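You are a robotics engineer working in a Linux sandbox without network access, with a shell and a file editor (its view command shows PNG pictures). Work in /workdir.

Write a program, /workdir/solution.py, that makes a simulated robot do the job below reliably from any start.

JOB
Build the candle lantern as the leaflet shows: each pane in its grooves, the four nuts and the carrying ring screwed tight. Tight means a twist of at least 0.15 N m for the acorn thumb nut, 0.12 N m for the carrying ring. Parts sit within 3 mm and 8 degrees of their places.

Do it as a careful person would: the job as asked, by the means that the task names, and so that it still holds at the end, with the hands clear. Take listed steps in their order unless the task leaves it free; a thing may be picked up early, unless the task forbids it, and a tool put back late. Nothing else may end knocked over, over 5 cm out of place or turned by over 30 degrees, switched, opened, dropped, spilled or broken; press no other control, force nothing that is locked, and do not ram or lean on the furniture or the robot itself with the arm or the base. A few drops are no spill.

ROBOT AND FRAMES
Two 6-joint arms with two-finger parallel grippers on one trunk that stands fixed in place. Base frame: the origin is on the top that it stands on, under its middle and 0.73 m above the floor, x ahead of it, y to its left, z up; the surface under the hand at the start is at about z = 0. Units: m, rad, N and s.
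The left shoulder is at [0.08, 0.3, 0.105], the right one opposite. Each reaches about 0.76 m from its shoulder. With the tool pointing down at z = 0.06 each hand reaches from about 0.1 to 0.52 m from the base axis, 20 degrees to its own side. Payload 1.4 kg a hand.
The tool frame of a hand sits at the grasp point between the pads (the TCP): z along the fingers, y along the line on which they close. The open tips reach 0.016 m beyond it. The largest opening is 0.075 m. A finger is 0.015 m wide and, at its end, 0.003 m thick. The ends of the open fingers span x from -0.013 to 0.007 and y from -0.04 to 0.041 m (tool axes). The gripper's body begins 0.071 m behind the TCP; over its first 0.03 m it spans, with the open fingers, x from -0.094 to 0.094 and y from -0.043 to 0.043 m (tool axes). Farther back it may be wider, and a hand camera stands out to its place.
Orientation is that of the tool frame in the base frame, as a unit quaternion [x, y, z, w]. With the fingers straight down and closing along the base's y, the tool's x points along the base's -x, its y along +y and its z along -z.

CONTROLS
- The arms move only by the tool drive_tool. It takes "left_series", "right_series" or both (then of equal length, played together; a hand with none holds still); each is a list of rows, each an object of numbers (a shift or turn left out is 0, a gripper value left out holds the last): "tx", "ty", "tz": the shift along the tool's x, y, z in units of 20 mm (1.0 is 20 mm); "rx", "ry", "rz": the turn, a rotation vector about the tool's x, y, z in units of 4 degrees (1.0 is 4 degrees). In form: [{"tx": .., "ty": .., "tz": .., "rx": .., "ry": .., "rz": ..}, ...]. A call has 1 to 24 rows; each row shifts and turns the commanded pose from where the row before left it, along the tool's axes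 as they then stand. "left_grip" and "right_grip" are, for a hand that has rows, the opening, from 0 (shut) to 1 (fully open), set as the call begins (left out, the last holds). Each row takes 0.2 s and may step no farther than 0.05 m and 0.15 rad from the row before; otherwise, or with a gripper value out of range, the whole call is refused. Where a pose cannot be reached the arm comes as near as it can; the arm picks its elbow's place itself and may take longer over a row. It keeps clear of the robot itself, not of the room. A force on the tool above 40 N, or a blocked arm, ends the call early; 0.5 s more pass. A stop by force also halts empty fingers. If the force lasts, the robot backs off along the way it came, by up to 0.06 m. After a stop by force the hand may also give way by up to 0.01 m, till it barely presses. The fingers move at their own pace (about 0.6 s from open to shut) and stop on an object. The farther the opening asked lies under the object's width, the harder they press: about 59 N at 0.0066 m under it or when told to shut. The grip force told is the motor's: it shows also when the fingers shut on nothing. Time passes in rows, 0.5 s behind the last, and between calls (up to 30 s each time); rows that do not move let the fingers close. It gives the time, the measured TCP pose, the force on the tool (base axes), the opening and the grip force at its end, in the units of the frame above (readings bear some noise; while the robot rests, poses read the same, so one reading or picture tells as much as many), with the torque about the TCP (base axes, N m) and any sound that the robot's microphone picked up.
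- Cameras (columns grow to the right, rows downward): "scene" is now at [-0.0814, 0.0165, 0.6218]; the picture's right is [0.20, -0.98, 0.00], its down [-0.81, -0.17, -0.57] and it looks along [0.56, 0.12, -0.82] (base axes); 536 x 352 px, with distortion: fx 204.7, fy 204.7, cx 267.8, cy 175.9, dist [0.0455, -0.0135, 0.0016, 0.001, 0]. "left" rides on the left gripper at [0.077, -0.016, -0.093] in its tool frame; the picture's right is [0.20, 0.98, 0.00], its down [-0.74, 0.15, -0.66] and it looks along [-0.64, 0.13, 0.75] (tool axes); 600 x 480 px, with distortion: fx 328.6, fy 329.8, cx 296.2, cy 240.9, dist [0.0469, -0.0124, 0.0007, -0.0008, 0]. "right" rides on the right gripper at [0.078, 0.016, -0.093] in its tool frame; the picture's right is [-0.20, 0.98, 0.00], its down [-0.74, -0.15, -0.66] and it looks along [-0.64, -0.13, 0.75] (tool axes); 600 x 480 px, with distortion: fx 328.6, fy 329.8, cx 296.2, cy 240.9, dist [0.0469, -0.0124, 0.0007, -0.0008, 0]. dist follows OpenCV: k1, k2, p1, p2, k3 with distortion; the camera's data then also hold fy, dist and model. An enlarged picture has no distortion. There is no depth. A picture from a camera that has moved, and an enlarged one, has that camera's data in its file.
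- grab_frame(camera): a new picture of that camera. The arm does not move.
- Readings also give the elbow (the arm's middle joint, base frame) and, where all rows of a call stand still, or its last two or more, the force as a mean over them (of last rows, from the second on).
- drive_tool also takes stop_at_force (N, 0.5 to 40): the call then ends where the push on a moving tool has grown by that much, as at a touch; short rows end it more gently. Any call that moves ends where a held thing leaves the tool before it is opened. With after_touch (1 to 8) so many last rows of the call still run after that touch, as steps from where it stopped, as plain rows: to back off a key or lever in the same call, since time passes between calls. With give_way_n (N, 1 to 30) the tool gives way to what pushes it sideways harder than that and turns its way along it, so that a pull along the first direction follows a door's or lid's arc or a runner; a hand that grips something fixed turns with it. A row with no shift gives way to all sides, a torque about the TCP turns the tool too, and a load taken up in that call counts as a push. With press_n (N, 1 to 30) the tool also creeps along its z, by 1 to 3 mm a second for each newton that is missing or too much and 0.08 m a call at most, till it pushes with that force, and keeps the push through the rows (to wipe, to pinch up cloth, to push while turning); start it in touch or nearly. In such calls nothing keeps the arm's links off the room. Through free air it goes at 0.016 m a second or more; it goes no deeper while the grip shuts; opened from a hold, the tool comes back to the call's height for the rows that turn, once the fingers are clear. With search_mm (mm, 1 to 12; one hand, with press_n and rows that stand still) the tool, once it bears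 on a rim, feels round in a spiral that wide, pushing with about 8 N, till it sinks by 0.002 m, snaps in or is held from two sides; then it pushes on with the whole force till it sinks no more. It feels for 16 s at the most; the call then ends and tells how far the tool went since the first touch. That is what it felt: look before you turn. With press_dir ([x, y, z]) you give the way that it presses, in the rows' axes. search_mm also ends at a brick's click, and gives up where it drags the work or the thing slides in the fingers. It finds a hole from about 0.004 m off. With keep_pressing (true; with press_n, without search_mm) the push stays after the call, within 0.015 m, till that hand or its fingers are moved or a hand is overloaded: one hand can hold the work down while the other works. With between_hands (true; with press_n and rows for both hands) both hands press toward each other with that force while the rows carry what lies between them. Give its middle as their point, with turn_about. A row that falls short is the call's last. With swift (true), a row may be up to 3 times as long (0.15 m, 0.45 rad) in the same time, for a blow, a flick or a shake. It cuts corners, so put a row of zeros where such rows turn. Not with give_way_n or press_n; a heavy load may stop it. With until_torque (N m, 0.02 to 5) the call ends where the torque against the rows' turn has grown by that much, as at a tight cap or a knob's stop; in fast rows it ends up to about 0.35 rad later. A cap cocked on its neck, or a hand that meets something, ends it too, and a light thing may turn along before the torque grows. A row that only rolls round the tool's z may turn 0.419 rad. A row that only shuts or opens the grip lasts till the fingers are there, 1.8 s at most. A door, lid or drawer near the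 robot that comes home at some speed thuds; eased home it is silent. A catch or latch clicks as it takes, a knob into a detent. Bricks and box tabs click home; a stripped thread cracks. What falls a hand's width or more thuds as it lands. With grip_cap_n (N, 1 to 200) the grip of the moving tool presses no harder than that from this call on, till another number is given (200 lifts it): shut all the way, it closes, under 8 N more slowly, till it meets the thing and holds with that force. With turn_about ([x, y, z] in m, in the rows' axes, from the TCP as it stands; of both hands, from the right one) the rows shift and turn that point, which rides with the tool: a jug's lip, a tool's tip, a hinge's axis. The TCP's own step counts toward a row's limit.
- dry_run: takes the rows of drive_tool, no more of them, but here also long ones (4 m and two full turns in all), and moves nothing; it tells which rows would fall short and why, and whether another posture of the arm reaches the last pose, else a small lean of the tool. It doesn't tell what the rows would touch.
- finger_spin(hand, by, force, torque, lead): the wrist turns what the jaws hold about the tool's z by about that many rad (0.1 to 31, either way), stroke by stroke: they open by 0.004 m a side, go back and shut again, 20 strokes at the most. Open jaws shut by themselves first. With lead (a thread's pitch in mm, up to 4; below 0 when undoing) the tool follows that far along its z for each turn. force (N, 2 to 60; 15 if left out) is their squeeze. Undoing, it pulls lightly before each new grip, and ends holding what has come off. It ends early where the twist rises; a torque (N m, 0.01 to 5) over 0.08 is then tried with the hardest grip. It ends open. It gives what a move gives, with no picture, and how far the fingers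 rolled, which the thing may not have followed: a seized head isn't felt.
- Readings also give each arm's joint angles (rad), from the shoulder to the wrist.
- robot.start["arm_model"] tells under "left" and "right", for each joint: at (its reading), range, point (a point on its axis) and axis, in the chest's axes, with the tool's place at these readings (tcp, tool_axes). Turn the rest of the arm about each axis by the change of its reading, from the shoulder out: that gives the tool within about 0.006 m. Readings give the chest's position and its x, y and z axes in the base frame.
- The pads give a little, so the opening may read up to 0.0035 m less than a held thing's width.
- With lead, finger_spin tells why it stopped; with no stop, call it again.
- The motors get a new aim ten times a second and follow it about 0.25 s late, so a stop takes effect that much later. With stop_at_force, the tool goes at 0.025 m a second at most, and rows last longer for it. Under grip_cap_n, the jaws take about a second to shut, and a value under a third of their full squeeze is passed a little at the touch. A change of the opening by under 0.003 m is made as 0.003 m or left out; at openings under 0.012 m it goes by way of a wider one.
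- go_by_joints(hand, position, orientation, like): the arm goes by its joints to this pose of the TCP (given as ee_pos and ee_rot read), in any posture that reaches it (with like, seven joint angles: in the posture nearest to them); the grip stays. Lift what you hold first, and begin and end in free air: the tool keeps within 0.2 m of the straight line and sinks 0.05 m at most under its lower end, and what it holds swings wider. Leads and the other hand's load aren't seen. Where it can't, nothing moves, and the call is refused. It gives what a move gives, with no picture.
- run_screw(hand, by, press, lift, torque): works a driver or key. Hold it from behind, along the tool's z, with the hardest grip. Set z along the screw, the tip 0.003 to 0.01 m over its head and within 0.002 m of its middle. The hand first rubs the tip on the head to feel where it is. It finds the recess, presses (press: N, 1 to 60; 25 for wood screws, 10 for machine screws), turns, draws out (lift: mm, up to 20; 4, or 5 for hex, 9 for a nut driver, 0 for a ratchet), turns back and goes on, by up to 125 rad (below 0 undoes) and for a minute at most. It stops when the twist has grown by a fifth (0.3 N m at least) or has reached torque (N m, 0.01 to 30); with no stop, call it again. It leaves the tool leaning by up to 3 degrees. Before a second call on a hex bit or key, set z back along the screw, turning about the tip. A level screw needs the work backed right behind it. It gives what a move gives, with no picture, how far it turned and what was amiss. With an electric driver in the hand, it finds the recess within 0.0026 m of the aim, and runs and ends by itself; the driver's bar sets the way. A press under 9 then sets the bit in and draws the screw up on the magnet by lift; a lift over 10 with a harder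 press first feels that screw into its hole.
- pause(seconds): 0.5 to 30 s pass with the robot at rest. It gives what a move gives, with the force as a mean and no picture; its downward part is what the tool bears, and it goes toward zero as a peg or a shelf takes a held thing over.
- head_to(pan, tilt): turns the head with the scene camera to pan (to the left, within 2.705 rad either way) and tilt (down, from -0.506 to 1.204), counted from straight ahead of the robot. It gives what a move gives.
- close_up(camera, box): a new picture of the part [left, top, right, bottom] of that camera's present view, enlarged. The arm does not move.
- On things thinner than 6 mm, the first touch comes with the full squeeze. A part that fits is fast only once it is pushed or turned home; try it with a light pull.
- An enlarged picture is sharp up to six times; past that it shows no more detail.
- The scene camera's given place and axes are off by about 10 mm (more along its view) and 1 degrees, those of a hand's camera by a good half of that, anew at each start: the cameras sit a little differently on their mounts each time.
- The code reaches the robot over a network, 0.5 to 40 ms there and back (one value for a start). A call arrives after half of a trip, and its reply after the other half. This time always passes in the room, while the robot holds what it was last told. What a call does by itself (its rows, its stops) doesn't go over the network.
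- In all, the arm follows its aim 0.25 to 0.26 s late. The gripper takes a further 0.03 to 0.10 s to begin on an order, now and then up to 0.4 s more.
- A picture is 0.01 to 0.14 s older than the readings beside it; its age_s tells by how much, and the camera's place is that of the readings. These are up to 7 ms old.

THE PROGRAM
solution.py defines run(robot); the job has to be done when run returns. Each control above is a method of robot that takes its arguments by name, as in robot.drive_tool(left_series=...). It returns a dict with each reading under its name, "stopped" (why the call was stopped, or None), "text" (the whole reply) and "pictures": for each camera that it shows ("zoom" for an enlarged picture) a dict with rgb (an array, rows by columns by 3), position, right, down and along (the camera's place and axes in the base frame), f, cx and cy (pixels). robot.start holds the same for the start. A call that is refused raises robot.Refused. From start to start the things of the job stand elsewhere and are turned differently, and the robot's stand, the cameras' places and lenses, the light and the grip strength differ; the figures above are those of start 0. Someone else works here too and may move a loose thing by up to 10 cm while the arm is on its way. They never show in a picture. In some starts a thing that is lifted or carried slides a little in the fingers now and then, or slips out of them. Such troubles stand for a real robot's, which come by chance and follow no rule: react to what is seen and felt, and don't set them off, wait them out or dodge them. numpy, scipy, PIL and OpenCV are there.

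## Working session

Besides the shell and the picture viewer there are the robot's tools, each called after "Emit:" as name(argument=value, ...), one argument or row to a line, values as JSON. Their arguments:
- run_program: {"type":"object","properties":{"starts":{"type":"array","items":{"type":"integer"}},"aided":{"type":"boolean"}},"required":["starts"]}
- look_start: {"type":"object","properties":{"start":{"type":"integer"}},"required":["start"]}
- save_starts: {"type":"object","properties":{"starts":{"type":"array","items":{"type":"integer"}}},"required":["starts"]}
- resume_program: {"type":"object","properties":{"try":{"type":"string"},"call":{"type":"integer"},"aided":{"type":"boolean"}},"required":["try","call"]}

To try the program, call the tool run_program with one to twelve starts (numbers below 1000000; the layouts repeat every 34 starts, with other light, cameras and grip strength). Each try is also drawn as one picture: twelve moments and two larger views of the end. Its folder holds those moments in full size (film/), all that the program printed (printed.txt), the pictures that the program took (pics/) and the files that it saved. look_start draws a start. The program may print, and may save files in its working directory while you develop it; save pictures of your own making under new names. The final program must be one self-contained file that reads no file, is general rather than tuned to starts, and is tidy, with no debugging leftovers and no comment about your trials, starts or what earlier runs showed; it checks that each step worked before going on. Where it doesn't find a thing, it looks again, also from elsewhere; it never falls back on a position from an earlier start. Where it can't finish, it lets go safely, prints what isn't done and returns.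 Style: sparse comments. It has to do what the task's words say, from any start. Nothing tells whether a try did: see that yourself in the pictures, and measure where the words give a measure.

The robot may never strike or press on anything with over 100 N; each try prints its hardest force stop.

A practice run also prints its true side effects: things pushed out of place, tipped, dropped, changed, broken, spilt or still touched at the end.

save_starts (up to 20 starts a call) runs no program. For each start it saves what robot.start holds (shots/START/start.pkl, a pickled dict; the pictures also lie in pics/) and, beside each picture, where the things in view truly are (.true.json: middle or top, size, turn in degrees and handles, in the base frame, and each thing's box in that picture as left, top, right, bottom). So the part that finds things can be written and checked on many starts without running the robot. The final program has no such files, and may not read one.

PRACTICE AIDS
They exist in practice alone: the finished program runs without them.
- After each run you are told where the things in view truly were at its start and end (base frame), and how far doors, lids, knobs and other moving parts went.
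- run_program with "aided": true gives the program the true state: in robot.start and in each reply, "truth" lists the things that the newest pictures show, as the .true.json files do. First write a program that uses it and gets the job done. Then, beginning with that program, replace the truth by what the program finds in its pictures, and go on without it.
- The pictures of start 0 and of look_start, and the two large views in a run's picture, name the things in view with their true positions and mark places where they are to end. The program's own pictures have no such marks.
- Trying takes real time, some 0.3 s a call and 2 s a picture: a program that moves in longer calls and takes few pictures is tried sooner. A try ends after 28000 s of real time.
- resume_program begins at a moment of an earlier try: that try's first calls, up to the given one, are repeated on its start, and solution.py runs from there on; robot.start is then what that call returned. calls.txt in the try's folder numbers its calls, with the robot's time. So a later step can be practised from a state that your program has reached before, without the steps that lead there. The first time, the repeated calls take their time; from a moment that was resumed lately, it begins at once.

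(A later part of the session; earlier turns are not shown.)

```bash
cd /workdir && cat src/70_handle.py
```

```text
# ---------------------------------------------------------- handling parts

HOVER = 0.045
HAND_DOUBT = spread(0.8, 0.8, 0.8, 0.17, 0.17, 0.17)


class Hold:
    """The ways to hold one kind of part: poses of the tool in the part's frame. Spare grips serve after a fall."""

    def __init__(self, grips, symmetry, width, gap, force, play, spare=()):
        grips, spare = np.reshape(grips, (-1, 4, 4)), np.reshape(spare, (-1, 4, 4))
        self.grips, self.usual = np.r_[grips, spare], np.arange(len(grips) + len(spare)) < len(grips)
        self.symmetry = symmetry.reshape(-1, 4, 4)
        self.width, self.gap, self.force, self.play = np.multiply(width, MM), gap * MM, force, play

    def allows(self, ways, fallen=False):
        """Which of these ways of the tool, one for each grip, point downward enough and close level."""
        _, slant, rise = np.moveaxis(ways[..., 0, Z, :3], -1, 0)
        level = (abs(slant) < 0.15) | (self.width.min() < 0.005)
        return level & (-rise > np.cos(np.where(self.usual, 57 * DEG, 80 * DEG))) & (self.usual | fallen)


def pinch(heights, tilts, depth, offsets=(0,)):
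    """Tool poses that put the point at each height of the part this far beyond the TCP (mm)."""
    height, tilt, offset = grid(heights, tilts, offsets)
    return shift(offset * MM, 0, height * MM) @ tool(0, tilt) @ shift(z=-depth * MM)


def hoop_pinch(tilts):
    return shift(z=HOOP_AT) @ pinch([0], tilts, 3) @ shift(0.004)


def lying_pinch(height, depth, skews):
    """Grips on a toppled part, also askew to its axis."""
    tilts = np.array([58, 74, 90, 115, -58, -74, -90, -115]) * DEG
    return shift(z=height * MM) @ turn(X, np.array(skews) * DEG)[:, None] @ pinch([0], tilts, depth)


def either_end(length):
    return np.array([np.eye(4), shift(z=length) @ turn(X, PI)])


USUAL_PLAY = spread(1.5, 0.4, 1.5, 0.7, 2, 0.7)
HOLDS = {
    "socket": Hold(pinch([30.5], degrees(0, 50, 5), 8), ROUND, 42, 52, 25, USUAL_PLAY, pinch([30.5], degrees(-50, -35, 15), 8)),
    "candle": Hold(pinch([54], degrees(0, 55, 5), 5), ROUND, 35, 46, 25, USUAL_PLAY, lying_pinch(46, 6, (0, 30, -30))),
    "post": Hold(FOUR_WAYS[:, None] @ pinch([98, 113], degrees(-112, 112, 8), 10),
                 turn(Z, PI / 4) @ either_end(POST_LENGTH) @ turn(Z, -PI / 4), 20, 32, 50, spread(1, 0.3, 1, 0.5, 1.5, 0.5)),
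    "pane": Hold(pinch([100, 110], degrees(-50, 55, 5), 2, [0, 15]), TWO_WAYS[:, None] @ either_end(PANE_HEIGHT),
                 3, 18, 59, spread(1.5, 0.3, 1.5, 0.5, 1.5, 0.7), pinch([65, 80], degrees(-60, -40, 10), 2, [38])),
    "roof": Hold(ROUND[:6, None] @ pinch([59.5], degrees(0, 50, 5), 0), FOUR_WAYS, 40, 54, 59, spread(1.5, 0.4, 1.5, 0.7, 3, 0.7)),
    "nut": Hold(pinch([15], degrees(0, 50, 5), 7), ROUND, (22, 28), 32, 35, USUAL_PLAY, lying_pinch(14, 9.5, (0, 35, -35, 90))),
    "ring": Hold(FOUR_WAYS[:2, None] @ hoop_pinch(degrees(0, 55, 5)), TWO_WAYS, (9, 42), 56, 40, USUAL_PLAY,
                 turn(Z, PI / 2) @ lying_pinch(36, 11.5, (0,))),
}
PASSED_BY_HAND = "post", "pane"


def stacked(poses, top, step=0.015):
    """The poses on the way up from each pose."""
    return above(poses[..., None, :, :], np.linspace(0, top, int(top / step) + 2))


def backed(poses, distance):
    return poses @ shift(z=-distance)


def tool_ways(name, poses, top, turns):
    """For each pose of a part and each grip, the tool's poses on the way up and through the turns."""
    tools = poses[:, None, None] @ turns @ HOLDS[name].grips[:, None]
    return stacked(tools, top, 0.025).reshape(tools.shape[:2] + (-1, 4, 4))


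def opening(part):
    return min(HOLDS[part.name].gap + 0.01 * is_toppled(part), OPEN)


def way_in(part):
    """Fingers come down on a part, but along their own line to a pane that leans."""
    return backed if part.name == "pane" and abs(part.pose[Z, Y]) > 0.15 else above


def eased(arm, poses, below=0, share=1):
    """The tool poses, pitched outward about a point this far below them where the wrist is near its limit."""
    q = arm.joints(poses)
    pivot = flat(poses[..., 0, 3], poses[..., 1, 3], q[..., 0], poses[..., 2, 3] - below)
    return pivot @ turn(Y, -share * np.clip(1.1 * (q[..., 3] - 1.35), 0, 0.5)) @ inv(pivot) @ poses


def comfort(side, q):
    """How comfortably the joints follow each way: below 0.2 not at all, 1 well."""
    score = np.minimum(slack(side, q).min(-1) / 0.3, 1.5)
    return np.where(abs(np.diff(q, axis=-2)).max((-1, -2), initial=0) > 1, -1, score)


class Choice:
    """For each grip of a part: how easy it is for an arm at the best of some poses, and that pose."""

    def __init__(self, arm, ease, poses):
        self.arm, self.ease, self.poses = arm, ease.max(0), poses[ease.argmax(0)]


def common_grip(firsts, lasts):
    """The ease, the choices and the grip with which one arm best does both."""
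    plans = []
    for first, last in zip(firsts, lasts):
        ease = np.minimum(np.minimum(first.ease, last.ease), 1) + 0.05 * last.ease * (first.ease > 0.2)
        plans.append((ease.max(), first, last, ease.argmax()))
    return max(plans, key=lambda plan: plan[0])


class Handler(Scout):
    """Picks parts up, passes them on and sets them down."""

    def ease(self, arm, ways, gap, ignore):
        """The comfort of each way, lowered where room is short."""
        q = arm.joints(ways)
        score = comfort(arm.side, q)
        good = score > 0.2
        score[~good] = 0
        if good.any():
            room = arm.clearance(q[good].reshape(-1, 6), self.obstacles(arm, ignore, False), gap, headroom=0.008)
            room = room.reshape(good.sum(), -1).min(1) / 0.012
            score[good] = 0.9 * np.minimum(score[good], room) + 0.05 * (score[good] + room)
        return score

    def choices(self, part, poses, top=None, turns=STILL):
        """The choice of each arm for lifting the part from these poses, or for keeping it upright up to the top."""
        hold, choices = HOLDS[part.name], []
        for arm in self.arms:
            ways = tool_ways(part.name, poses, top or HOVER, turns)
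            if not top:
                ways[:, :, -1] = eased(arm, ways[:, :, -1])
            if not top and way_in(part) is backed:
                ways = np.concatenate([backed(ways[:, :, :1], np.array([0, HOVER / 2, HOVER, 0])), ways], 2)
            ease, allowed = np.zeros(ways.shape[:2]), hold.allows(ways, part.name in self.lost)
            ease[allowed] = self.ease(arm, ways[allowed], opening(part), [part])
            ease = np.where(hold.usual, ease, np.minimum(ease, 0.4 + 0.1 * ease - 0.15 * abs(hold.grips[:, Z, Y])))
            choices.append(Choice(arm, ease * (1 - self.variety * self.rng.random(ease.shape) * (ease > 0.4)), poses))
        return choices

    def locate(self, arm, part, doubt):
        """Finds a part anew with the hand's camera; the doubt about its place is in mm."""
        points, holder = cloud_of([part]), self.other(arm)
        views = [arm.camera.look(around(points, 3 * doubt * MM))]
        free = {holder.grasp: HOLDS[part.name].play} if holder.load is part else {part: freedom(part, doubt, 3)}
        if holder.load is part and doubt > 3:
            views.append(holder.camera.look(points))
        fit = Fit(views, [[part]], {**free, arm.hand: doubt * HAND_DOUBT}, self.bodies())
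        log("locate", part.name, fit.quality(part), *map(mmdeg, (fit.scales @ fit.x).reshape(-1, 6)), fit=fit)
        if fit.quality(part, view=views[0]) < 0.55:
            fit.undo()
            raise Lost(part)
        arm.trust()
        return views[0]

    def reach(self, arm, goal, gap=None):
        """Travels to a tool pose, sending the other arm away if it is near."""
        other = self.other(arm)
        if not other.load and norm(cloud_of(other.bodies) - goal[:3, 3]).min() < 0.3:
            self.park(other)
        self.travel(arm, arm.joints(goal), gap)

    def approach(self, arm, part, grip, gap, away=above):
        """Brings the open fingers around the part by sight; tells whether they got there."""
        hover = away(part.pose @ grip, HOVER)
        self.reach(arm, eased(arm, hover) if away is above else hover, gap)
        for doubt in (4, 2):
            self.locate(arm, part, doubt)
            arm.settle(away(part.pose @ grip, 0.028), 0.0015)
        arm.glide(part.pose @ grip)
        log("near grip", mmdeg(to_twist(inv(part.pose @ grip) @ arm.hand.pose)))
        if norm((part.pose @ grip - arm.hand.pose)[:3, 3]) < 0.008:
            arm.settle(part.pose @ grip, 0.0012, 2)
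        log("at grip", mmdeg(to_twist(inv(part.pose @ grip) @ arm.hand.pose)))
        return norm((part.pose @ grip - arm.hand.pose)[:3, 3]) < 0.005

    def pick(self, arm, part, grip, away=above):
        if not (self.approach(arm, part, grip, opening(part), away) and self.close_on(arm, part)):
            arm.grip(opening(part))
            arm.glide(away(arm.commanded, HOVER))
            raise Lost(part, "was missed by the fingers")

    def close_on(self, arm, part):
        hold = HOLDS[part.name]
        arm.grip(0, hold.force)
        log("gripped", part.name, arm.gap * 1000, arm.squeeze)
        if arm.gap < 0.0008 or np.all(abs(arm.gap + 0.0015 - hold.width) > 0.0035):
            return False
        part.attach(arm.grasp)
        part.T = shift(y=-apply(part.T, part.shape.core)[Y]) @ part.T
        arm.load, arm.held_gap = part, arm.gap
        return True

    def let_go(self, arm):
        arm.grip(HOLDS[arm.unload().name].gap)

    def rise(self, arm, height, pace=0.4):
        """Goes straight up as far as the arm can, by this height at most."""
        way = stacked(arm.commanded, height, 0.005)
        way = way[np.cumprod(slack(arm.side, arm.joints(way)) > 0.03, dtype=bool)]
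        if len(way) > 1:
            arm.follow(way, pace)

    def take(self, choice, k, part):
        """Picks up a resting part with the k-th grip, tilting it on the way up if the wrist needs that."""
        arm = choice.arm
        if arm.load is not part:
            part.put(choice.poses[k])
            self.pick(arm, part, HOLDS[part.name].grips[k], way_in(part))
            heights = np.linspace(0, 0.14, 29)
            way = eased(arm, above(arm.commanded, heights), arm.commanded[2, 3], ramp(heights, 0.026, HOVER))
            good = (self.ease(arm, way[:, None], arm.gap, ()) > 0.2) | (heights < 0.031)
            arm.follow(way[np.cumprod(good, dtype=bool)], 0.4)
        return arm

    def free_spots(self, part, taken=np.zeros((0, 3))):
        """Places on the table where the part keeps well away from everything, and from these points."""
        spots = table_grid(0.025)
        spots = spots[(abs(spots[:, X] - 0.31) < 0.2) & (abs(spots[:, Y]) < 0.46)]
        others = [f for f in self.things if f is not part] + [self.mast] + [arm.pedestal for arm in self.arms]
        points = np.r_[cloud_of(others)[::3], taken]
        room = (cdist(spots[:, :2], points[:, :2]) - 0.3 * np.minimum(points[:, Z], 0.15)).min(1)
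        size = norm((apply(part.pose, part.shape.corners) - centre(part))[:, :2]).max()
        return spots[room > min(size + 0.03, np.sort(room)[-10])]

    def resting_poses(self, part, grip, spots):
        """Some poses in which a part can be set down with this grip."""
        if part.name == "pane":
            slots = empty_slots(self.loose("rack")[0], [f for f in self.loose("pane") if f is not part])
            return (slots[:, None] @ HOLDS["pane"].symmetry).reshape(-1, 4, 4)
        rests = [RESTS[part.name][0]] + [T for T in TOPPLED.get(part.name, ()) if part.name in self.lost][:1]
        rests = [max(T @ ROUND, key=lambda rest: -(rest @ grip)[2, 2]) for T in rests]
        rests = [shift(*-apply(T, part.shape.core)[:2]) @ T for T in rests]
        x, y, _ = self.rng.choice(spots, 200).T
        return flat(x, y, self.rng.uniform(-PI, PI, len(x))) @ self.rng.choice(rests, len(x))

    def relocate(self, part, least=0.2, lasts=None, taken=np.zeros((0, 3))):
        """Moves a part to a free spot from where it can go on to one of the last choices, if that is easy enough."""
        hold, spots, options = HOLDS[part.name], self.free_spots(part, taken), []
        grips, places, enough = (8, 60, 0.4) if is_toppled(part) else (3, 8, 0.8)
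        for first in self.beginnings(part):
            for k in np.argsort(-first.ease)[:min(grips, np.sum(first.ease > least))]:
                poses = self.resting_poses(part, hold.grips[k], spots)
                ease = self.ease(first.arm, stacked(poses @ hold.grips[k], HOVER, 0.025), hold.gap, [part])
                rating = np.minimum(ease, min(first.ease[k], 1)) - 0.6 * norm((poses[:, :2, 3] - (0.3, 0)) * (1, 0.5))
                rating += 0.4 * poses[:, 2, 2]
                options += [(rating[i], first, k, poses[i]) for i in np.argsort(-rating)[:places] if ease[i] > least]
        best, plan = least, None
        for _, first, k, pose in sorted(options, key=lambda option: -option[0])[:150]:
            onward = common_grip(self.choices(part, pose @ hold.symmetry), lasts)[0] if lasts else 1
            if onward > best:
                best, plan = onward, (first, k, pose)
            if plan and best > (enough * min(1, max(last.ease.max() for last in lasts)) if lasts else 0):
                break
        log("relocate", part.name, best, plan and plan[2][:2, 3])
        if plan:
            first, k, pose = plan
            self.set_down(self.take(first, k, part), pose)
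        return plan is not None

    def turn_round(self, part):
        """Lays a toppled part down so that it can be set upright."""
        x, y, _ = self.rng.choice(self.free_spots(part), 30).T
        upright = self.choices(part, flat(x, y, self.rng.uniform(-PI, PI, len(x))))
        return is_toppled(part) and self.relocate(part, lasts=upright)

    def set_down(self, arm, pose):
        part = arm.load
        self.reach(arm, self.hand_for(arm, above(pose, HOVER)))
        arm.settle(self.hand_for(arm, above(pose, 0.008)), 0.001)
        arm.glide(self.hand_for(arm, above(pose, -0.002)), 0.1)
        self.let_go(arm)
        part.put(pose)
        self.rise(arm, HOVER)

    def meeting(self, giver, part, grip, wishes):
        """The best way to pass on a part held with this grip: rating, giver's pose, symmetry and taker's grip."""
        taker, hold = self.other(giver), HOLDS[part.name]
        way, k = grid(np.arange(len(hold.symmetry)), np.flatnonzero(wishes > 0.2))
        grips = inv(grip) @ hold.symmetry[way] @ hold.grips[k]
        points = np.vstack([apply(T, shape.cloud) for T, shape, _ in gripper(giver.side, np.eye(4), hold.gap)])
        room = np.min([shape.nearest(T, points) for T, shape, _ in gripper(taker.side, grips, hold.gap)], 0)
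        worth = np.minimum(np.minimum(wishes[k], 1), (room - 0.006) / 0.012)
        best = np.argsort(-worth - 0.2 * self.rng.random(len(k)))[:min(30, np.sum(worth > 0.2))]
        x, y, z, pitch, yaw, roll = self.rng.uniform((0.22, -0.15, 0.2, 0.6, -1.2, -1.7), (0.48, 0.15, 0.42, 2.9, 1.2, 1.7), (1200, 6)).T
        hands = flat(x, y, np.arctan2(y - 0.3 * giver.side, x - 0.06), z) @ turn(Y, pitch) @ turn(X, yaw) @ turn(Z, roll)
        ease = np.minimum(*(slack(giver.side, giver.joints(backed(hands, d))) for d in (0, HOVER))) / 0.3
        hands, ease = hands[ease > 0.5], ease[ease > 0.5, None]
        for d in (0, HOVER):
            ease = np.minimum(ease, slack(taker.side, joints_for(taker.side, backed(hands[:, None] @ grips[best], d))) / 0.4)
        rating = np.minimum(ease, worth[best]) + 0.1 * (np.minimum(ease, 1.5) + worth[best] - 2)
        things = cloud_of([f for f in self.things if f is not part] + [self.mast])
        for i, j in zip(*np.unravel_index(np.argsort(-rating, None)[:min(40, np.sum(rating > 0.15))], rating.shape)):
            q = giver.joints(backed(hands[i], np.array([0, HOVER])))
            links = np.vstack([apply(giver.frames(q[0])[n], shape.cloud) for n, shape in ARM_LINKS.items()])
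            others = taker.joints(backed(hands[i] @ grips[best[j]], np.array([0, HOVER])))
            if (giver.clearance(q, things, hold.gap, (part.shape, inv(grip))).min() > 0.02
                    and taker.clearance(others, np.r_[things, links], hold.gap).min() > 0.02):
                return rating[i, j], hands[i], hold.symmetry[way[best[j]]], k[best[j]]
        return 0, None, None, None

    def passes(self, part, firsts, lasts):
        """The best plan with one or two hand-overs: rating, first choice and grip, meetings and last choice."""
        hold, best = HOLDS[part.name], (0,)
        outward = np.clip(-hold.grips[:, 2, 2] / 0.7, 0, 1) * hold.usual
        tries = [(min(a.ease[k], b.ease.max(), 1) * (0.5 if a.arm is b.arm else 1), a, k, b)
                 for a in firsts for b in lasts for k in np.flatnonzero(a.ease > 0.2)]
        tries.sort(key=lambda t: -t[0] - 0.3 * outward[t[2]] - 3 * hold.grips[t[2], 2, 3])
        for limit, first, k, last in tries[:30]:
            if 0.75 * limit < best[0]:
                continue
            arm, grip, meetings = first.arm, k, []
            for wishes in [outward, last.ease][first.arm is not last.arm:]:
                rating, *meeting, grip = self.meeting(arm, part, hold.grips[grip], wishes)
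                limit, arm = min(limit, rating), self.other(arm)
                if limit <= best[0]:
                    break
                meetings.append((*meeting, grip))
            else:
                best = limit, first, k, meetings, last
        return best

    def hand_over(self, giver, hand, way, k):
        taker, part = self.other(giver), giver.load
        self.reach(giver, hand)
        part.T = part.T @ way
        self.pick(taker, part, HOLDS[part.name].grips[k], backed)
        self.let_go(giver)
        giver.glide(backed(giver.commanded, HOVER), 0.5)
        return taker

    def beginnings(self, part):
        """The choice of each arm for picking the part up; a part that is in hand stays as it is."""
        hold = HOLDS[part.name]
        if part.parent not in [arm.grasp for arm in self.arms]:
            return self.choices(part, part.pose @ hold.symmetry)
        off = norm(to_twist(part.parent.T @ part.T @ hold.symmetry[:, None] @ hold.grips) * REACH)
        way = off.min(1).argmin()
        part.T, part.parent.T = part.parent.T @ part.T @ hold.symmetry[way], np.eye(4)
        return [Choice(arm, 1.0 * (off[[way]] == off.min()) * (arm.load is part), STILL) for arm in self.arms]

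    def fetch(self, part, seats, top, turns=STILL):
        """Brings the part to this height over one of its seats, which are given in the base's frame."""
        self.examine(part)
        firsts = self.beginnings(part)
        lasts = self.choices(part, self.base.pose @ seats, top, turns)
        ease, first, last, k = common_grip(firsts, lasts)
        possible = min(max(c.ease.max() for c in choices) for choices in (firsts, lasts))
        log("plan", part.name, ease, first.arm.name, [c.ease.max().round(2) for c in firsts + lasts])
        meetings = []
        awkward = ease < np.clip(0.5 * possible, 0.2, 0.5)
        if awkward and part.name in PASSED_BY_HAND:
            plan = self.passes(part, firsts, lasts)
            log("passes", plan[0])
            if plan[0] > max(ease, 0):
                ease, first, k, meetings, last = plan
        elif awkward and (self.relocate(part, max(1.3 * ease, 0.2), lasts) or ease < 0.2 and self.turn_round(part)):
            return self.fetch(part, seats, top, turns)
        if ease < 0.2:
            raise Trouble(f"no arm can bring the {part.name} to its place")
        arm = self.take(first, k, part)
        for hand, way, k in meetings:
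            arm = self.hand_over(arm, hand, way, k)
        seat = inv(self.base.pose) @ last.poses[k]
        self.reach(arm, self.hand_for(arm, self.base.pose @ above(seat, top)))
        return arm, seat

    def hand_for(self, arm, pose):
        """The tool pose that puts the held part at this pose."""
        return pose @ inv(arm.grasp.T @ arm.load.T)
```

```bash
cd /workdir && cat src/75_fit.py src/77_screw.py src/65_scout.py
```

```text
# ------------------------------------------------------------ fitting parts

# How far built-in parts can lie from their places.
SEATED_PLAY = {"post": spread(0.5, 0.5, 0.1, 0.3, 0.3, 3), "roof": spread(0.5, 0.5, 0.3, 0.1, 0.1, 0.4)}
# The points of a part that have to meet their guides, where that is not just its middle.
GUIDED = {"pane": np.array([(-PANE_HALF, 0, 0), (PANE_HALF, 0, 0)]), "roof": CORNERS[:, :3, 3]}
# Where to aim in each try, along and across the tool's heading: a part that is held up slides away from the wrist.
PECKS = MM * np.array([(-0.8, 0), (-1, 0), (-1, 0.8), (-1, -0.8), (-2, 0), (0.3, 0), (-1, 1.6), (-1, -1.6), (-3, 0), (1.3, 0)])


def guided(part):
    return GUIDED.get(part.name, np.zeros((1, 3)))


class Fitter(Handler):
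    """Lines held parts up by sight and lowers them into their seats. Places are poses in the base's frame."""

    def lantern(self):
        """The built-in parts by which the cameras find the lantern."""
        return [self.base] + self.seated("post") + self.seated("roof")

    def inspect(self, arm, doubt, limit):
        """Fits the held part and the lantern in the pictures, from more sides until the doubt is under the limit."""
        part, observer, lantern = arm.load, self.other(arm), self.lantern()
        focus, points = part.pose[:3, 3], cloud_of(lantern + [part])
        near = points[norm(points - focus) < 0.11]
        views = [arm.camera.look(np.r_[near, cloud_of([part])]), self.head.look(points)]
        if self.watching and observer.camera.sees(focus, 40):
            views.append(observer.snapshot(near))
        for attempt in range(3):
            free = {arm.grasp: doubt * HOLDS[part.name].play, arm.hand: 2 * doubt * HAND_DOUBT,
                    self.base: freedom(self.base, doubt, 0.5 * doubt), self.head.frame: 0.4 * HAND_DOUBT,
                    **{view.frame: 4 * HAND_DOUBT for view in views[2:]},
                    **{f: SEATED_PLAY[f.name] for f in lantern[1:]}}
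            fit = Fit(views, [[part], lantern], free, self.bodies())
            size, direction = max((fit.doubt(part, self.base, p) for p in apply(part.pose, guided(part))), key=lambda d: d[0])
            good = min(fit.quality(part), fit.quality(*lantern)) > 0.5
            log("inspect", part.name, [round(fit.quality(*g, view=v), 2) for g in ([part], lantern) for v in views], size * 1000,
                *map(mmdeg, (fit.scales @ fit.x).reshape(-1, 6)[:3]), fit=fit, views=views)
            if (good and size < limit) or attempt == 2 or not self.watch(observer, focus, direction):
                break
            self.watching = True
            fit.undo()
            views.append(observer.snapshot(near))
        fit.undo(*([self.head.frame] if good else fit.frames))
        arm.trust()
        return good

    def miss(self, arm, place):
        """How far the held part's guided points lie from where they belong: sideways and upward."""
        off = apply(inv(self.base.pose) @ arm.load.pose, guided(arm.load)) - apply(place, guided(arm.load))
        log("miss", mmdeg(to_twist(inv(self.base.pose @ place) @ arm.load.pose)), arm.force)
        return norm(off[:, :2]).max(), off[:, Z].max()

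    def look_again(self, arm, doubt, limit):
        if not self.inspect(arm, doubt, limit) and not self.inspect(arm, 5, limit):
            raise Trouble(f"the {arm.load.name} or the lantern is not where it was")
        if norm(to_twist(arm.grasp.T)[3:]) > 10 * DEG:
            raise Trouble(f"the {arm.load.name} has turned in the fingers")

    def line_up(self, arm, place, doubt, limit, within):
        """Holds the part at this place in free air, and looks until it hangs there."""
        for attempt in range(3):
            self.hover(arm, place, within)
            self.look_again(arm, doubt, limit)
            if self.miss(arm, place)[0] < within:
                return
            doubt = 0.7
        self.hover(arm, place, within)

    def hover(self, arm, place, within):
        tips = apply(arm.grasp.T @ arm.load.T, guided(arm.load))
        arm.settle(self.hand_for(arm, self.base.pose @ place), 0.8 * within, 5, tips)

    def lower(self, arm, place, pace=0.1, **options):
        """Moves the part to this place; tells how far it stays off."""
        arm.glide(self.hand_for(arm, self.base.pose @ place), pace, **options)
        sideways, upward = self.miss(arm, place)
        return max(0.7 * sideways, upward)

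    def heading(self, arm):
        return unit((inv(self.base.pose) @ arm.hand.pose)[:3, Z] * [1, 1, 0])

    def enter(self, arm, seat, entry, limit, depths):
        """Brings the held part into the guide that it meets at the entry height, feeling whether it is held up."""
        self.line_up(arm, above(seat, entry + 0.014), 2, limit, 0.008)
        ahead = self.heading(arm)
        for k, (along, across) in enumerate(PECKS * limit / 0.0003):
            aim = shift(*along * ahead + across * np.cross([0, 0, 1], ahead)) @ above(seat, entry)
            self.line_up(arm, above(aim, 0.005), 3 if k else 0.7, limit, 3 * limit)
            log("peck", along * 1000, across * 1000)
            if all(self.lower(arm, above(aim, -depth)) < 0.0025 + max(0, depth - entry) for depth in depths):
                return
            self.lower(arm, above(aim, 0.007))
        raise Trouble(f"the {arm.load.name} does not go in")

    def grooves_at(self, seat):
        """The pane's seat as the two posts really stand, and half the distance between the grooves' floors."""
        marks = np.vstack([apply(inv(seat) @ f.T, [(0.0075, 0, POST_LENGTH), (0, 0.0075, POST_LENGTH)]) for f in self.seated("post")])
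        nominal = np.array([(-1, 0), (1, 0)]) * (ROD_AT - 0.0075)
        a, b = nominal + np.clip(marks[cdist(nominal, marks[:, :2]).argmin(1), :2] - nominal, -0.0015, 0.0015)
        return seat @ flat(*(a + b) / 2, np.arctan2(*(b - a)[::-1])), norm(b - a) / 2 + 0.0025

    def enter_grooves(self, arm, seat, entry, limit):
        """Dips the pane's corner next to the wrist into its groove, leans on that and brings the other corner in."""
        side = np.copysign(1, self.heading(arm) @ seat[:3, X])
        self.line_up(arm, above(seat, ROD_TOP + 0.012 - FLOOR), 2, limit, 0.002)
        for across in MM * np.array([0, 0, 0.8, -0.8, 1.5, -1.5]):
            slot, room = self.grooves_at(seat)
            log("slot", mmdeg(to_twist(inv(seat) @ slot)), room * 1000, side, across * 1000)
            way = [slot @ shift(side * (gap * MM - room), across, entry + height * MM) @ turn(Y, -side * lean * DEG) @ shift(side * PANE_HALF)
                   for gap, height, lean in ((1.5, 5, 5), (1.5, -4, 5), (-1, -5.5, 5), (-1, -13, 4), (0.3, -15, 0))]
            self.line_up(arm, way[0], 0.7, limit, 3 * limit)
            if all(self.lower(arm, place) < 0.0042 for place in way[1:]):
                self.look_again(arm, 1.5, 2 * limit)
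                if max(self.miss(arm, way[-1])) < 0.004:
                    return slot
            self.lower(arm, above(way[0], 0.003))
        raise Trouble("the pane does not go in")

    def sits(self, part, seat, within=0.0022):
        """Checks by sight that a part that was let go lies in its seat."""
        others = [f for f in self.lantern() if f is not part]
        points, top = cloud_of(others + [part]), apply(part.pose, part.shape.corners.max(0) * [0, 0, 1])
        views = [self.head.look(points)] + [arm.snapshot(points) for arm in self.arms if arm.camera.sees(top, 20)]
        yaw = 8 if part.name == "ring" else 2
        free = {part: spread(1, 1, 2.5, 0.5, 0.5, yaw), self.base: freedom(self.base, 1, 0.5), self.head.frame: 0.4 * HAND_DOUBT,
                **{view.frame: 4 * HAND_DOUBT for view in views[1:]}, **{f: SEATED_PLAY[f.name] for f in others[1:]}}
        fit = Fit(views, [[part], others], free, self.bodies())
        fit.undo(self.head.frame)
        off = to_twist(inv(seat) @ part.T)
        log("sits", part.name, fit.quality(part), mmdeg(off), fit=fit, views=views)
        if fit.quality(part) < 0.4:
            part.attach(None)
            raise Lost(part, "is not in its seat")
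        return norm(off[:2]) < 0.003 and off[Z] < within

    def feel_guides(self, arm, seat):
        """Takes it that the guides hold the part upright over its seat, wherever the hand was thought to be."""
        pose = inv(self.base.pose @ seat) @ arm.load.pose
        arm.hand.T = self.hand_for(arm, self.base.pose @ seat @ flat(0, 0, yaw_of(pose), pose[2, 3]))
        arm.trust()

    def leave(self, arm, seat):
        """Lets the part go in its seat and tells whether it sits well."""
        part = arm.load
        part.attach(self.base)
        part.T = seat
        self.let_go(arm)
        self.rise(arm, HOVER)
        return self.sits(part, seat)

    def put_home(self, arm, seat):
        """Lowers a part that is in its guides into its seat, lets go, and tries again while it does not sit well."""
        part = arm.load
        # A post's foot has to pass inside the base's rim, and then leaves the panes most room when pushed against it.
        swing = 0.016 * np.array([0, 0, 0, -1, 1, 0]) * (part.name == "post")
        outward = shift(z=POST_LENGTH) @ from_twist(swing) @ shift(z=-POST_LENGTH)
        for attempt in range(3):
            if part.name in PASSED_BY_HAND:
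                if self.lower(arm, above(seat, 0.014), 0.25, stop_at_force=20) > 0.008:
                    raise Trouble(f"the {part.name} does not go home")
                self.feel_guides(arm, seat)
                self.lower(arm, above(seat @ inv(outward), 0.009))
            self.lower(arm, above(seat @ inv(outward), -0.003))
            self.lower(arm, above(seat @ outward, -0.001))
            grip = inv(part.pose) @ arm.hand.pose
            if self.leave(arm, seat):
                return
            self.pick(arm, part, grip)
        raise Trouble(f"the {part.name} does not sit well")
# -------------------------------------------------------- screwing parts on

THREADS, PITCH = {"nut": 0.006, "ring": 0.0044}, 0.001
TWISTS = {"nut": 0.3, "ring": 0.2}
FIRST_TURN = turn(Z, -degrees(0, 60, 30))
STROKE_ANGLES = degrees(0, 355, 5)
# The grips for turning, an opening that clears the part all round, and the angle after which it can be gripped again.
TURNING = {"nut": (pinch([15], degrees(15, 50, 5), 7), 0.032, 1e-3),
           "ring": (hoop_pinch(degrees(40, 70, 5)), 0.058, PI / 2)}


def longest_run(good):
    """First index and length of the longest run of true values around a circle."""
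    lengths = np.cumprod([np.roll(good, -k) for k in range(len(good))], 0).sum(0)
    return lengths.argmax(), lengths.max()


class Strokes:
    """Turns a part clockwise with a hand that swings to and fro between two angles about the part's axis."""

    def __init__(self, arm, part, grip, first, last, at):
        self.arm, self.part, self.grip, self.axis = arm, part, grip, part.pose
        self.first, self.last, self.at = first, last, at
        self.turned = 0
        self.depth = part.T[2, 3] - SEAT_HEIGHT[part.name]

    def swing(self, angle, pace, press=0, **options):
        sunk = min(self.turned / (2 * PI) * PITCH, max(self.depth, 0))
        way = above(self.axis, -sunk - press) @ turn(Z, -np.linspace(self.at, angle, 30)) @ self.grip
        stopped = self.arm.follow(way, pace, **options)
        self.at = angle - wrap(angle + yaw_of(inv(self.axis) @ self.arm.hand.pose @ inv(self.grip)))
        return stopped

    def stroke(self, force, torque, pace, most, press=0):
        """One stroke, aimed lower by the press so that the lantern stays put; tells whether the twist stopped it."""
        _, gap, period = TURNING[self.part.name]
        begin = self.first + (self.turned - self.first) % period
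        if self.swing(begin, 1.0):
            raise Trouble(f"the hand cannot turn the {self.part.name}")
        self.arm.grip(0, force)
        gripped = 0.005 < self.arm.gap < gap - 0.006
        if gripped and press:
            self.swing(begin, pace, press)
        before = self.arm.gap, self.arm.torque[2], self.arm.force[2]
        stopped = gripped and self.swing(min(self.last, begin + most), pace, press, until_torque=torque)
        self.turned += self.at - begin
        log("stroke", force, round(before[0] * 1000, 1), round((self.at - begin) / DEG), round(self.turned / 2 / PI, 2), bool(stopped), before[1], self.arm.torque[2], before[2], self.arm.force)
        if press:
            self.swing(self.at, pace)
        self.arm.grip(gap)
        if not gripped:
            raise Trouble(f"the fingers missed the {self.part.name}")
        return bool(stopped) and stopped != "out of reach"

    def run_down(self):
        """Turns lightly until the part is snug, then firmly until well over the twist that it needs stops the hand."""
        while self.turned < 2 * PI * (self.depth / PITCH + 1.5) and not self.stroke(15, 0.1, 1.0, PI):
            pass
        return any(self.stroke(59, TWISTS[self.part.name], 0.3, 35 * DEG, 0.005) for _ in range(4))


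class Screwer(Fitter):
    """Starts the nuts and the ring on their threads and tightens them."""

    def start_thread(self, arm, seat):
        part = arm.load
        self.park(self.other(arm))
        arm.follow(self.hand_for(arm, self.base.pose @ above(seat, -0.002) @ turn(Z, -degrees(0, 60, 5))), 0.5, until_torque=0.15)
        self.miss(arm, seat)
        if not self.leave(arm, seat @ turn(Z, yaw_of(inv(self.base.pose @ seat) @ part.pose))):
            log("start_thread: sits badly")

    def plan_strokes(self, part):
        """The arm, the grip, the two angles of the longest stroke, and the angle at which to come and go."""
        grips, gap, period = TURNING[part.name]
        plans = []
        for arm, grip in itertools.product(self.arms, grips):
            tools = part.pose @ turn(Z, -STROKE_ANGLES) @ grip
            ease = self.ease(arm, above(tools[:, None], np.array([-THREADS[part.name], 0])), gap, [part])
            first, count = longest_run(ease > 0.35)
            angles = STROKE_ANGLES[1] * (first + np.arange(count))
            if count > 1 and angles[-1] - angles[0] > period + 9 * DEG:
                entry = self.ease(arm, stacked(np.roll(tools, -first, 0)[:count], HOVER), gap, [part])
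                worth = min(angles[-1] - angles[0], period + 20 * DEG if period > 1 else PI) - 0.3 * np.arccos(-grip[2, 2])
                plans.append((worth * (entry.max() > 0.2), arm, grip, angles[0], angles[-1], angles[entry.argmax()]))
        if not plans or max(plan[0] for plan in plans) <= 0:
            raise Trouble(f"no arm can turn the {part.name}")
        return max(plans, key=lambda plan: plan[0])[1:]

    def tighten(self, part):
        seat = flat(*part.T[:2, 3], yaw_of(part.T), SEAT_HEIGHT[part.name])
        part.T = above(seat, part.T[2, 3] - seat[2, 3])
        arm, grip, first, last, entry = self.plan_strokes(part)
        log("strokes", arm.name, np.arccos(-grip[2, 2]) / DEG, (last - first) / DEG, (entry - first) / DEG, part.T[2, 3] - seat[2, 3])
        if not self.approach(arm, part, turn(Z, -entry) @ grip, TURNING[part.name][1]):
            raise Trouble(f"the fingers missed the {part.name}")
        strokes = Strokes(arm, part, grip, first, last, entry)
        try:
            tight = strokes.run_down()
            strokes.swing(entry, 1.0)
        finally:
            part.T = above(part.T, -min(strokes.turned / (2 * PI) * PITCH, strokes.depth)) @ turn(Z, -strokes.turned)
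        self.rise(arm, HOVER)
        if not (self.sits(part, seat @ turn(Z, -strokes.turned), 0.003) and tight):
            raise Trouble(f"the {part.name} does not go tight")
# ------------------------------------------------------------- close looks

class Scout(Bench):
    """Looks at parts, and for them, with the hand cameras."""

    def watch(self, observer, point, across, dip=0.2):
        """Brings the free hand's camera to where it best sees a shift of the point across its view."""
        holder = self.other(observer)
        swept = [cloud_of(holder.bodies[:3] + holder.links[2:]) - [0, 0, h] for h in (-0.025, 0.05, 0.1, 0.15)]
        points = np.vstack([self.obstacles(observer)] + swept)
        for distances, roll, stray, count in (((0.15, 0.32), 0.9, 0, 200), ((0.15, 0.42), PI, 0.65, 1200)):
            q = self.vantages(observer, point, distances, roll, stray)
            eyes = (observer.frames(q)[-1] @ observer.camera.frame.T)[:, :3, 3]
            rays = unit(point - eyes)
            rating = (-abs(rays @ across) - abs(rays[:, 2] + dip) - 1.5 * norm(point - eyes)
                      - 0.15 * norm((q - observer.q) * LEVERS))
            best = np.argsort(-rating)[:count]
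            best = best[observer.clearance(q[best], points) > 0.02][:40]
            if len(best) >= 5:
                break
        solids = Solids([f for f in self.bodies() if f not in observer.bodies])
        marks = point + [(0, 0, h) for h in (-0.04, -0.025, -0.01, 0.01, 0.03)]
        for k in best:
            rating[k] += 2 * np.mean(solids.cast(eyes[k], marks)[0] > norm(marks - eyes[k]) - 0.025)
        if len(best):
            self.travel(observer, q[best[rating[best].argmax()]])
        return len(best) > 0

    def peer(self, point, across=np.zeros(3)):
        """Brings the camera of the nearer hand over a point."""
        arm = self.left if point[Y] > 0 else self.right
        if norm(self.other(arm).hand.pose[:3, 3] - point) < 0.25:
            self.park(self.other(arm))
        self.watch(arm, point, across, 0.7)
        return arm

    def examine(self, part):
        """Finds out how a part lies, if it may have toppled."""
        if part.name not in self.lost or part.name not in (*TOPPLED, "pane") or part.parent is not None:
            return
        arm = self.peer(centre(part), part.pose[:3, Z] * (part.name != "pane") * [1, 1, 0])
        view = arm.camera.look(around(cloud_of([part]), 0.035))
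        log("examine", part.name, dump=(view, self.bodies(), part))
        for found in Finder(view, [f for f in self.bodies() if f is not part]).find(part.name, 1, True):
            part.T = found.T
        if part.name == "candle" and is_toppled(part):
            ends = part.T @ either_end(CANDLE_HEIGHT)
            wicks = apply(ends, [(0, 0, CANDLE_HEIGHT + h) for h in (0.003, 0.004, 0.005, 0.006)])
            shades = [view.sample(view.project(around(wick, 0.001))[None])[..., 0].min() for wick in wicks]
            part.T = ends[np.argmin(shades)]
            log("wick", shades)
        log("examined", part.name, centre(part), lean_of(part.T) / DEG)

    def search(self, name):
        """Looks all over the table for a part that the scene camera does not show, first where it may be hidden."""
        spots = table_grid(0.02) + [0, 0, 0.012]
        spots = spots[(abs(spots[:, X] - 0.32) < 0.26) & (abs(spots[:, Y]) < 0.55)]
        spots = spots[np.min([f.shape.distance(apply(inv(f.pose), spots)) for f in self.bodies()], 0) > 0.008]
        last = self.lost.get(name, self.base).pose[:3, 3]
        costs = norm((spots - last)[:, :2]) * np.where(Finder(self.head.take(), self.bodies()).shows(spots), 3, 1)
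        for _ in range(10):
            spot = spots[costs.argmin()]
            finder = Finder(self.peer(spot).camera.take(), self.bodies())
            found = finder.find(name, 1, True)
            log("search", name, spot, [centre(f) for f in found], dump=(finder.view, self.bodies(), None))
            if found:
                self.things += found
                return found
            costs += norm(spots - spot) < np.where(finder.shows(spots), 0.12, 0.04)
        raise Trouble(f"no {name} is to be seen")
```

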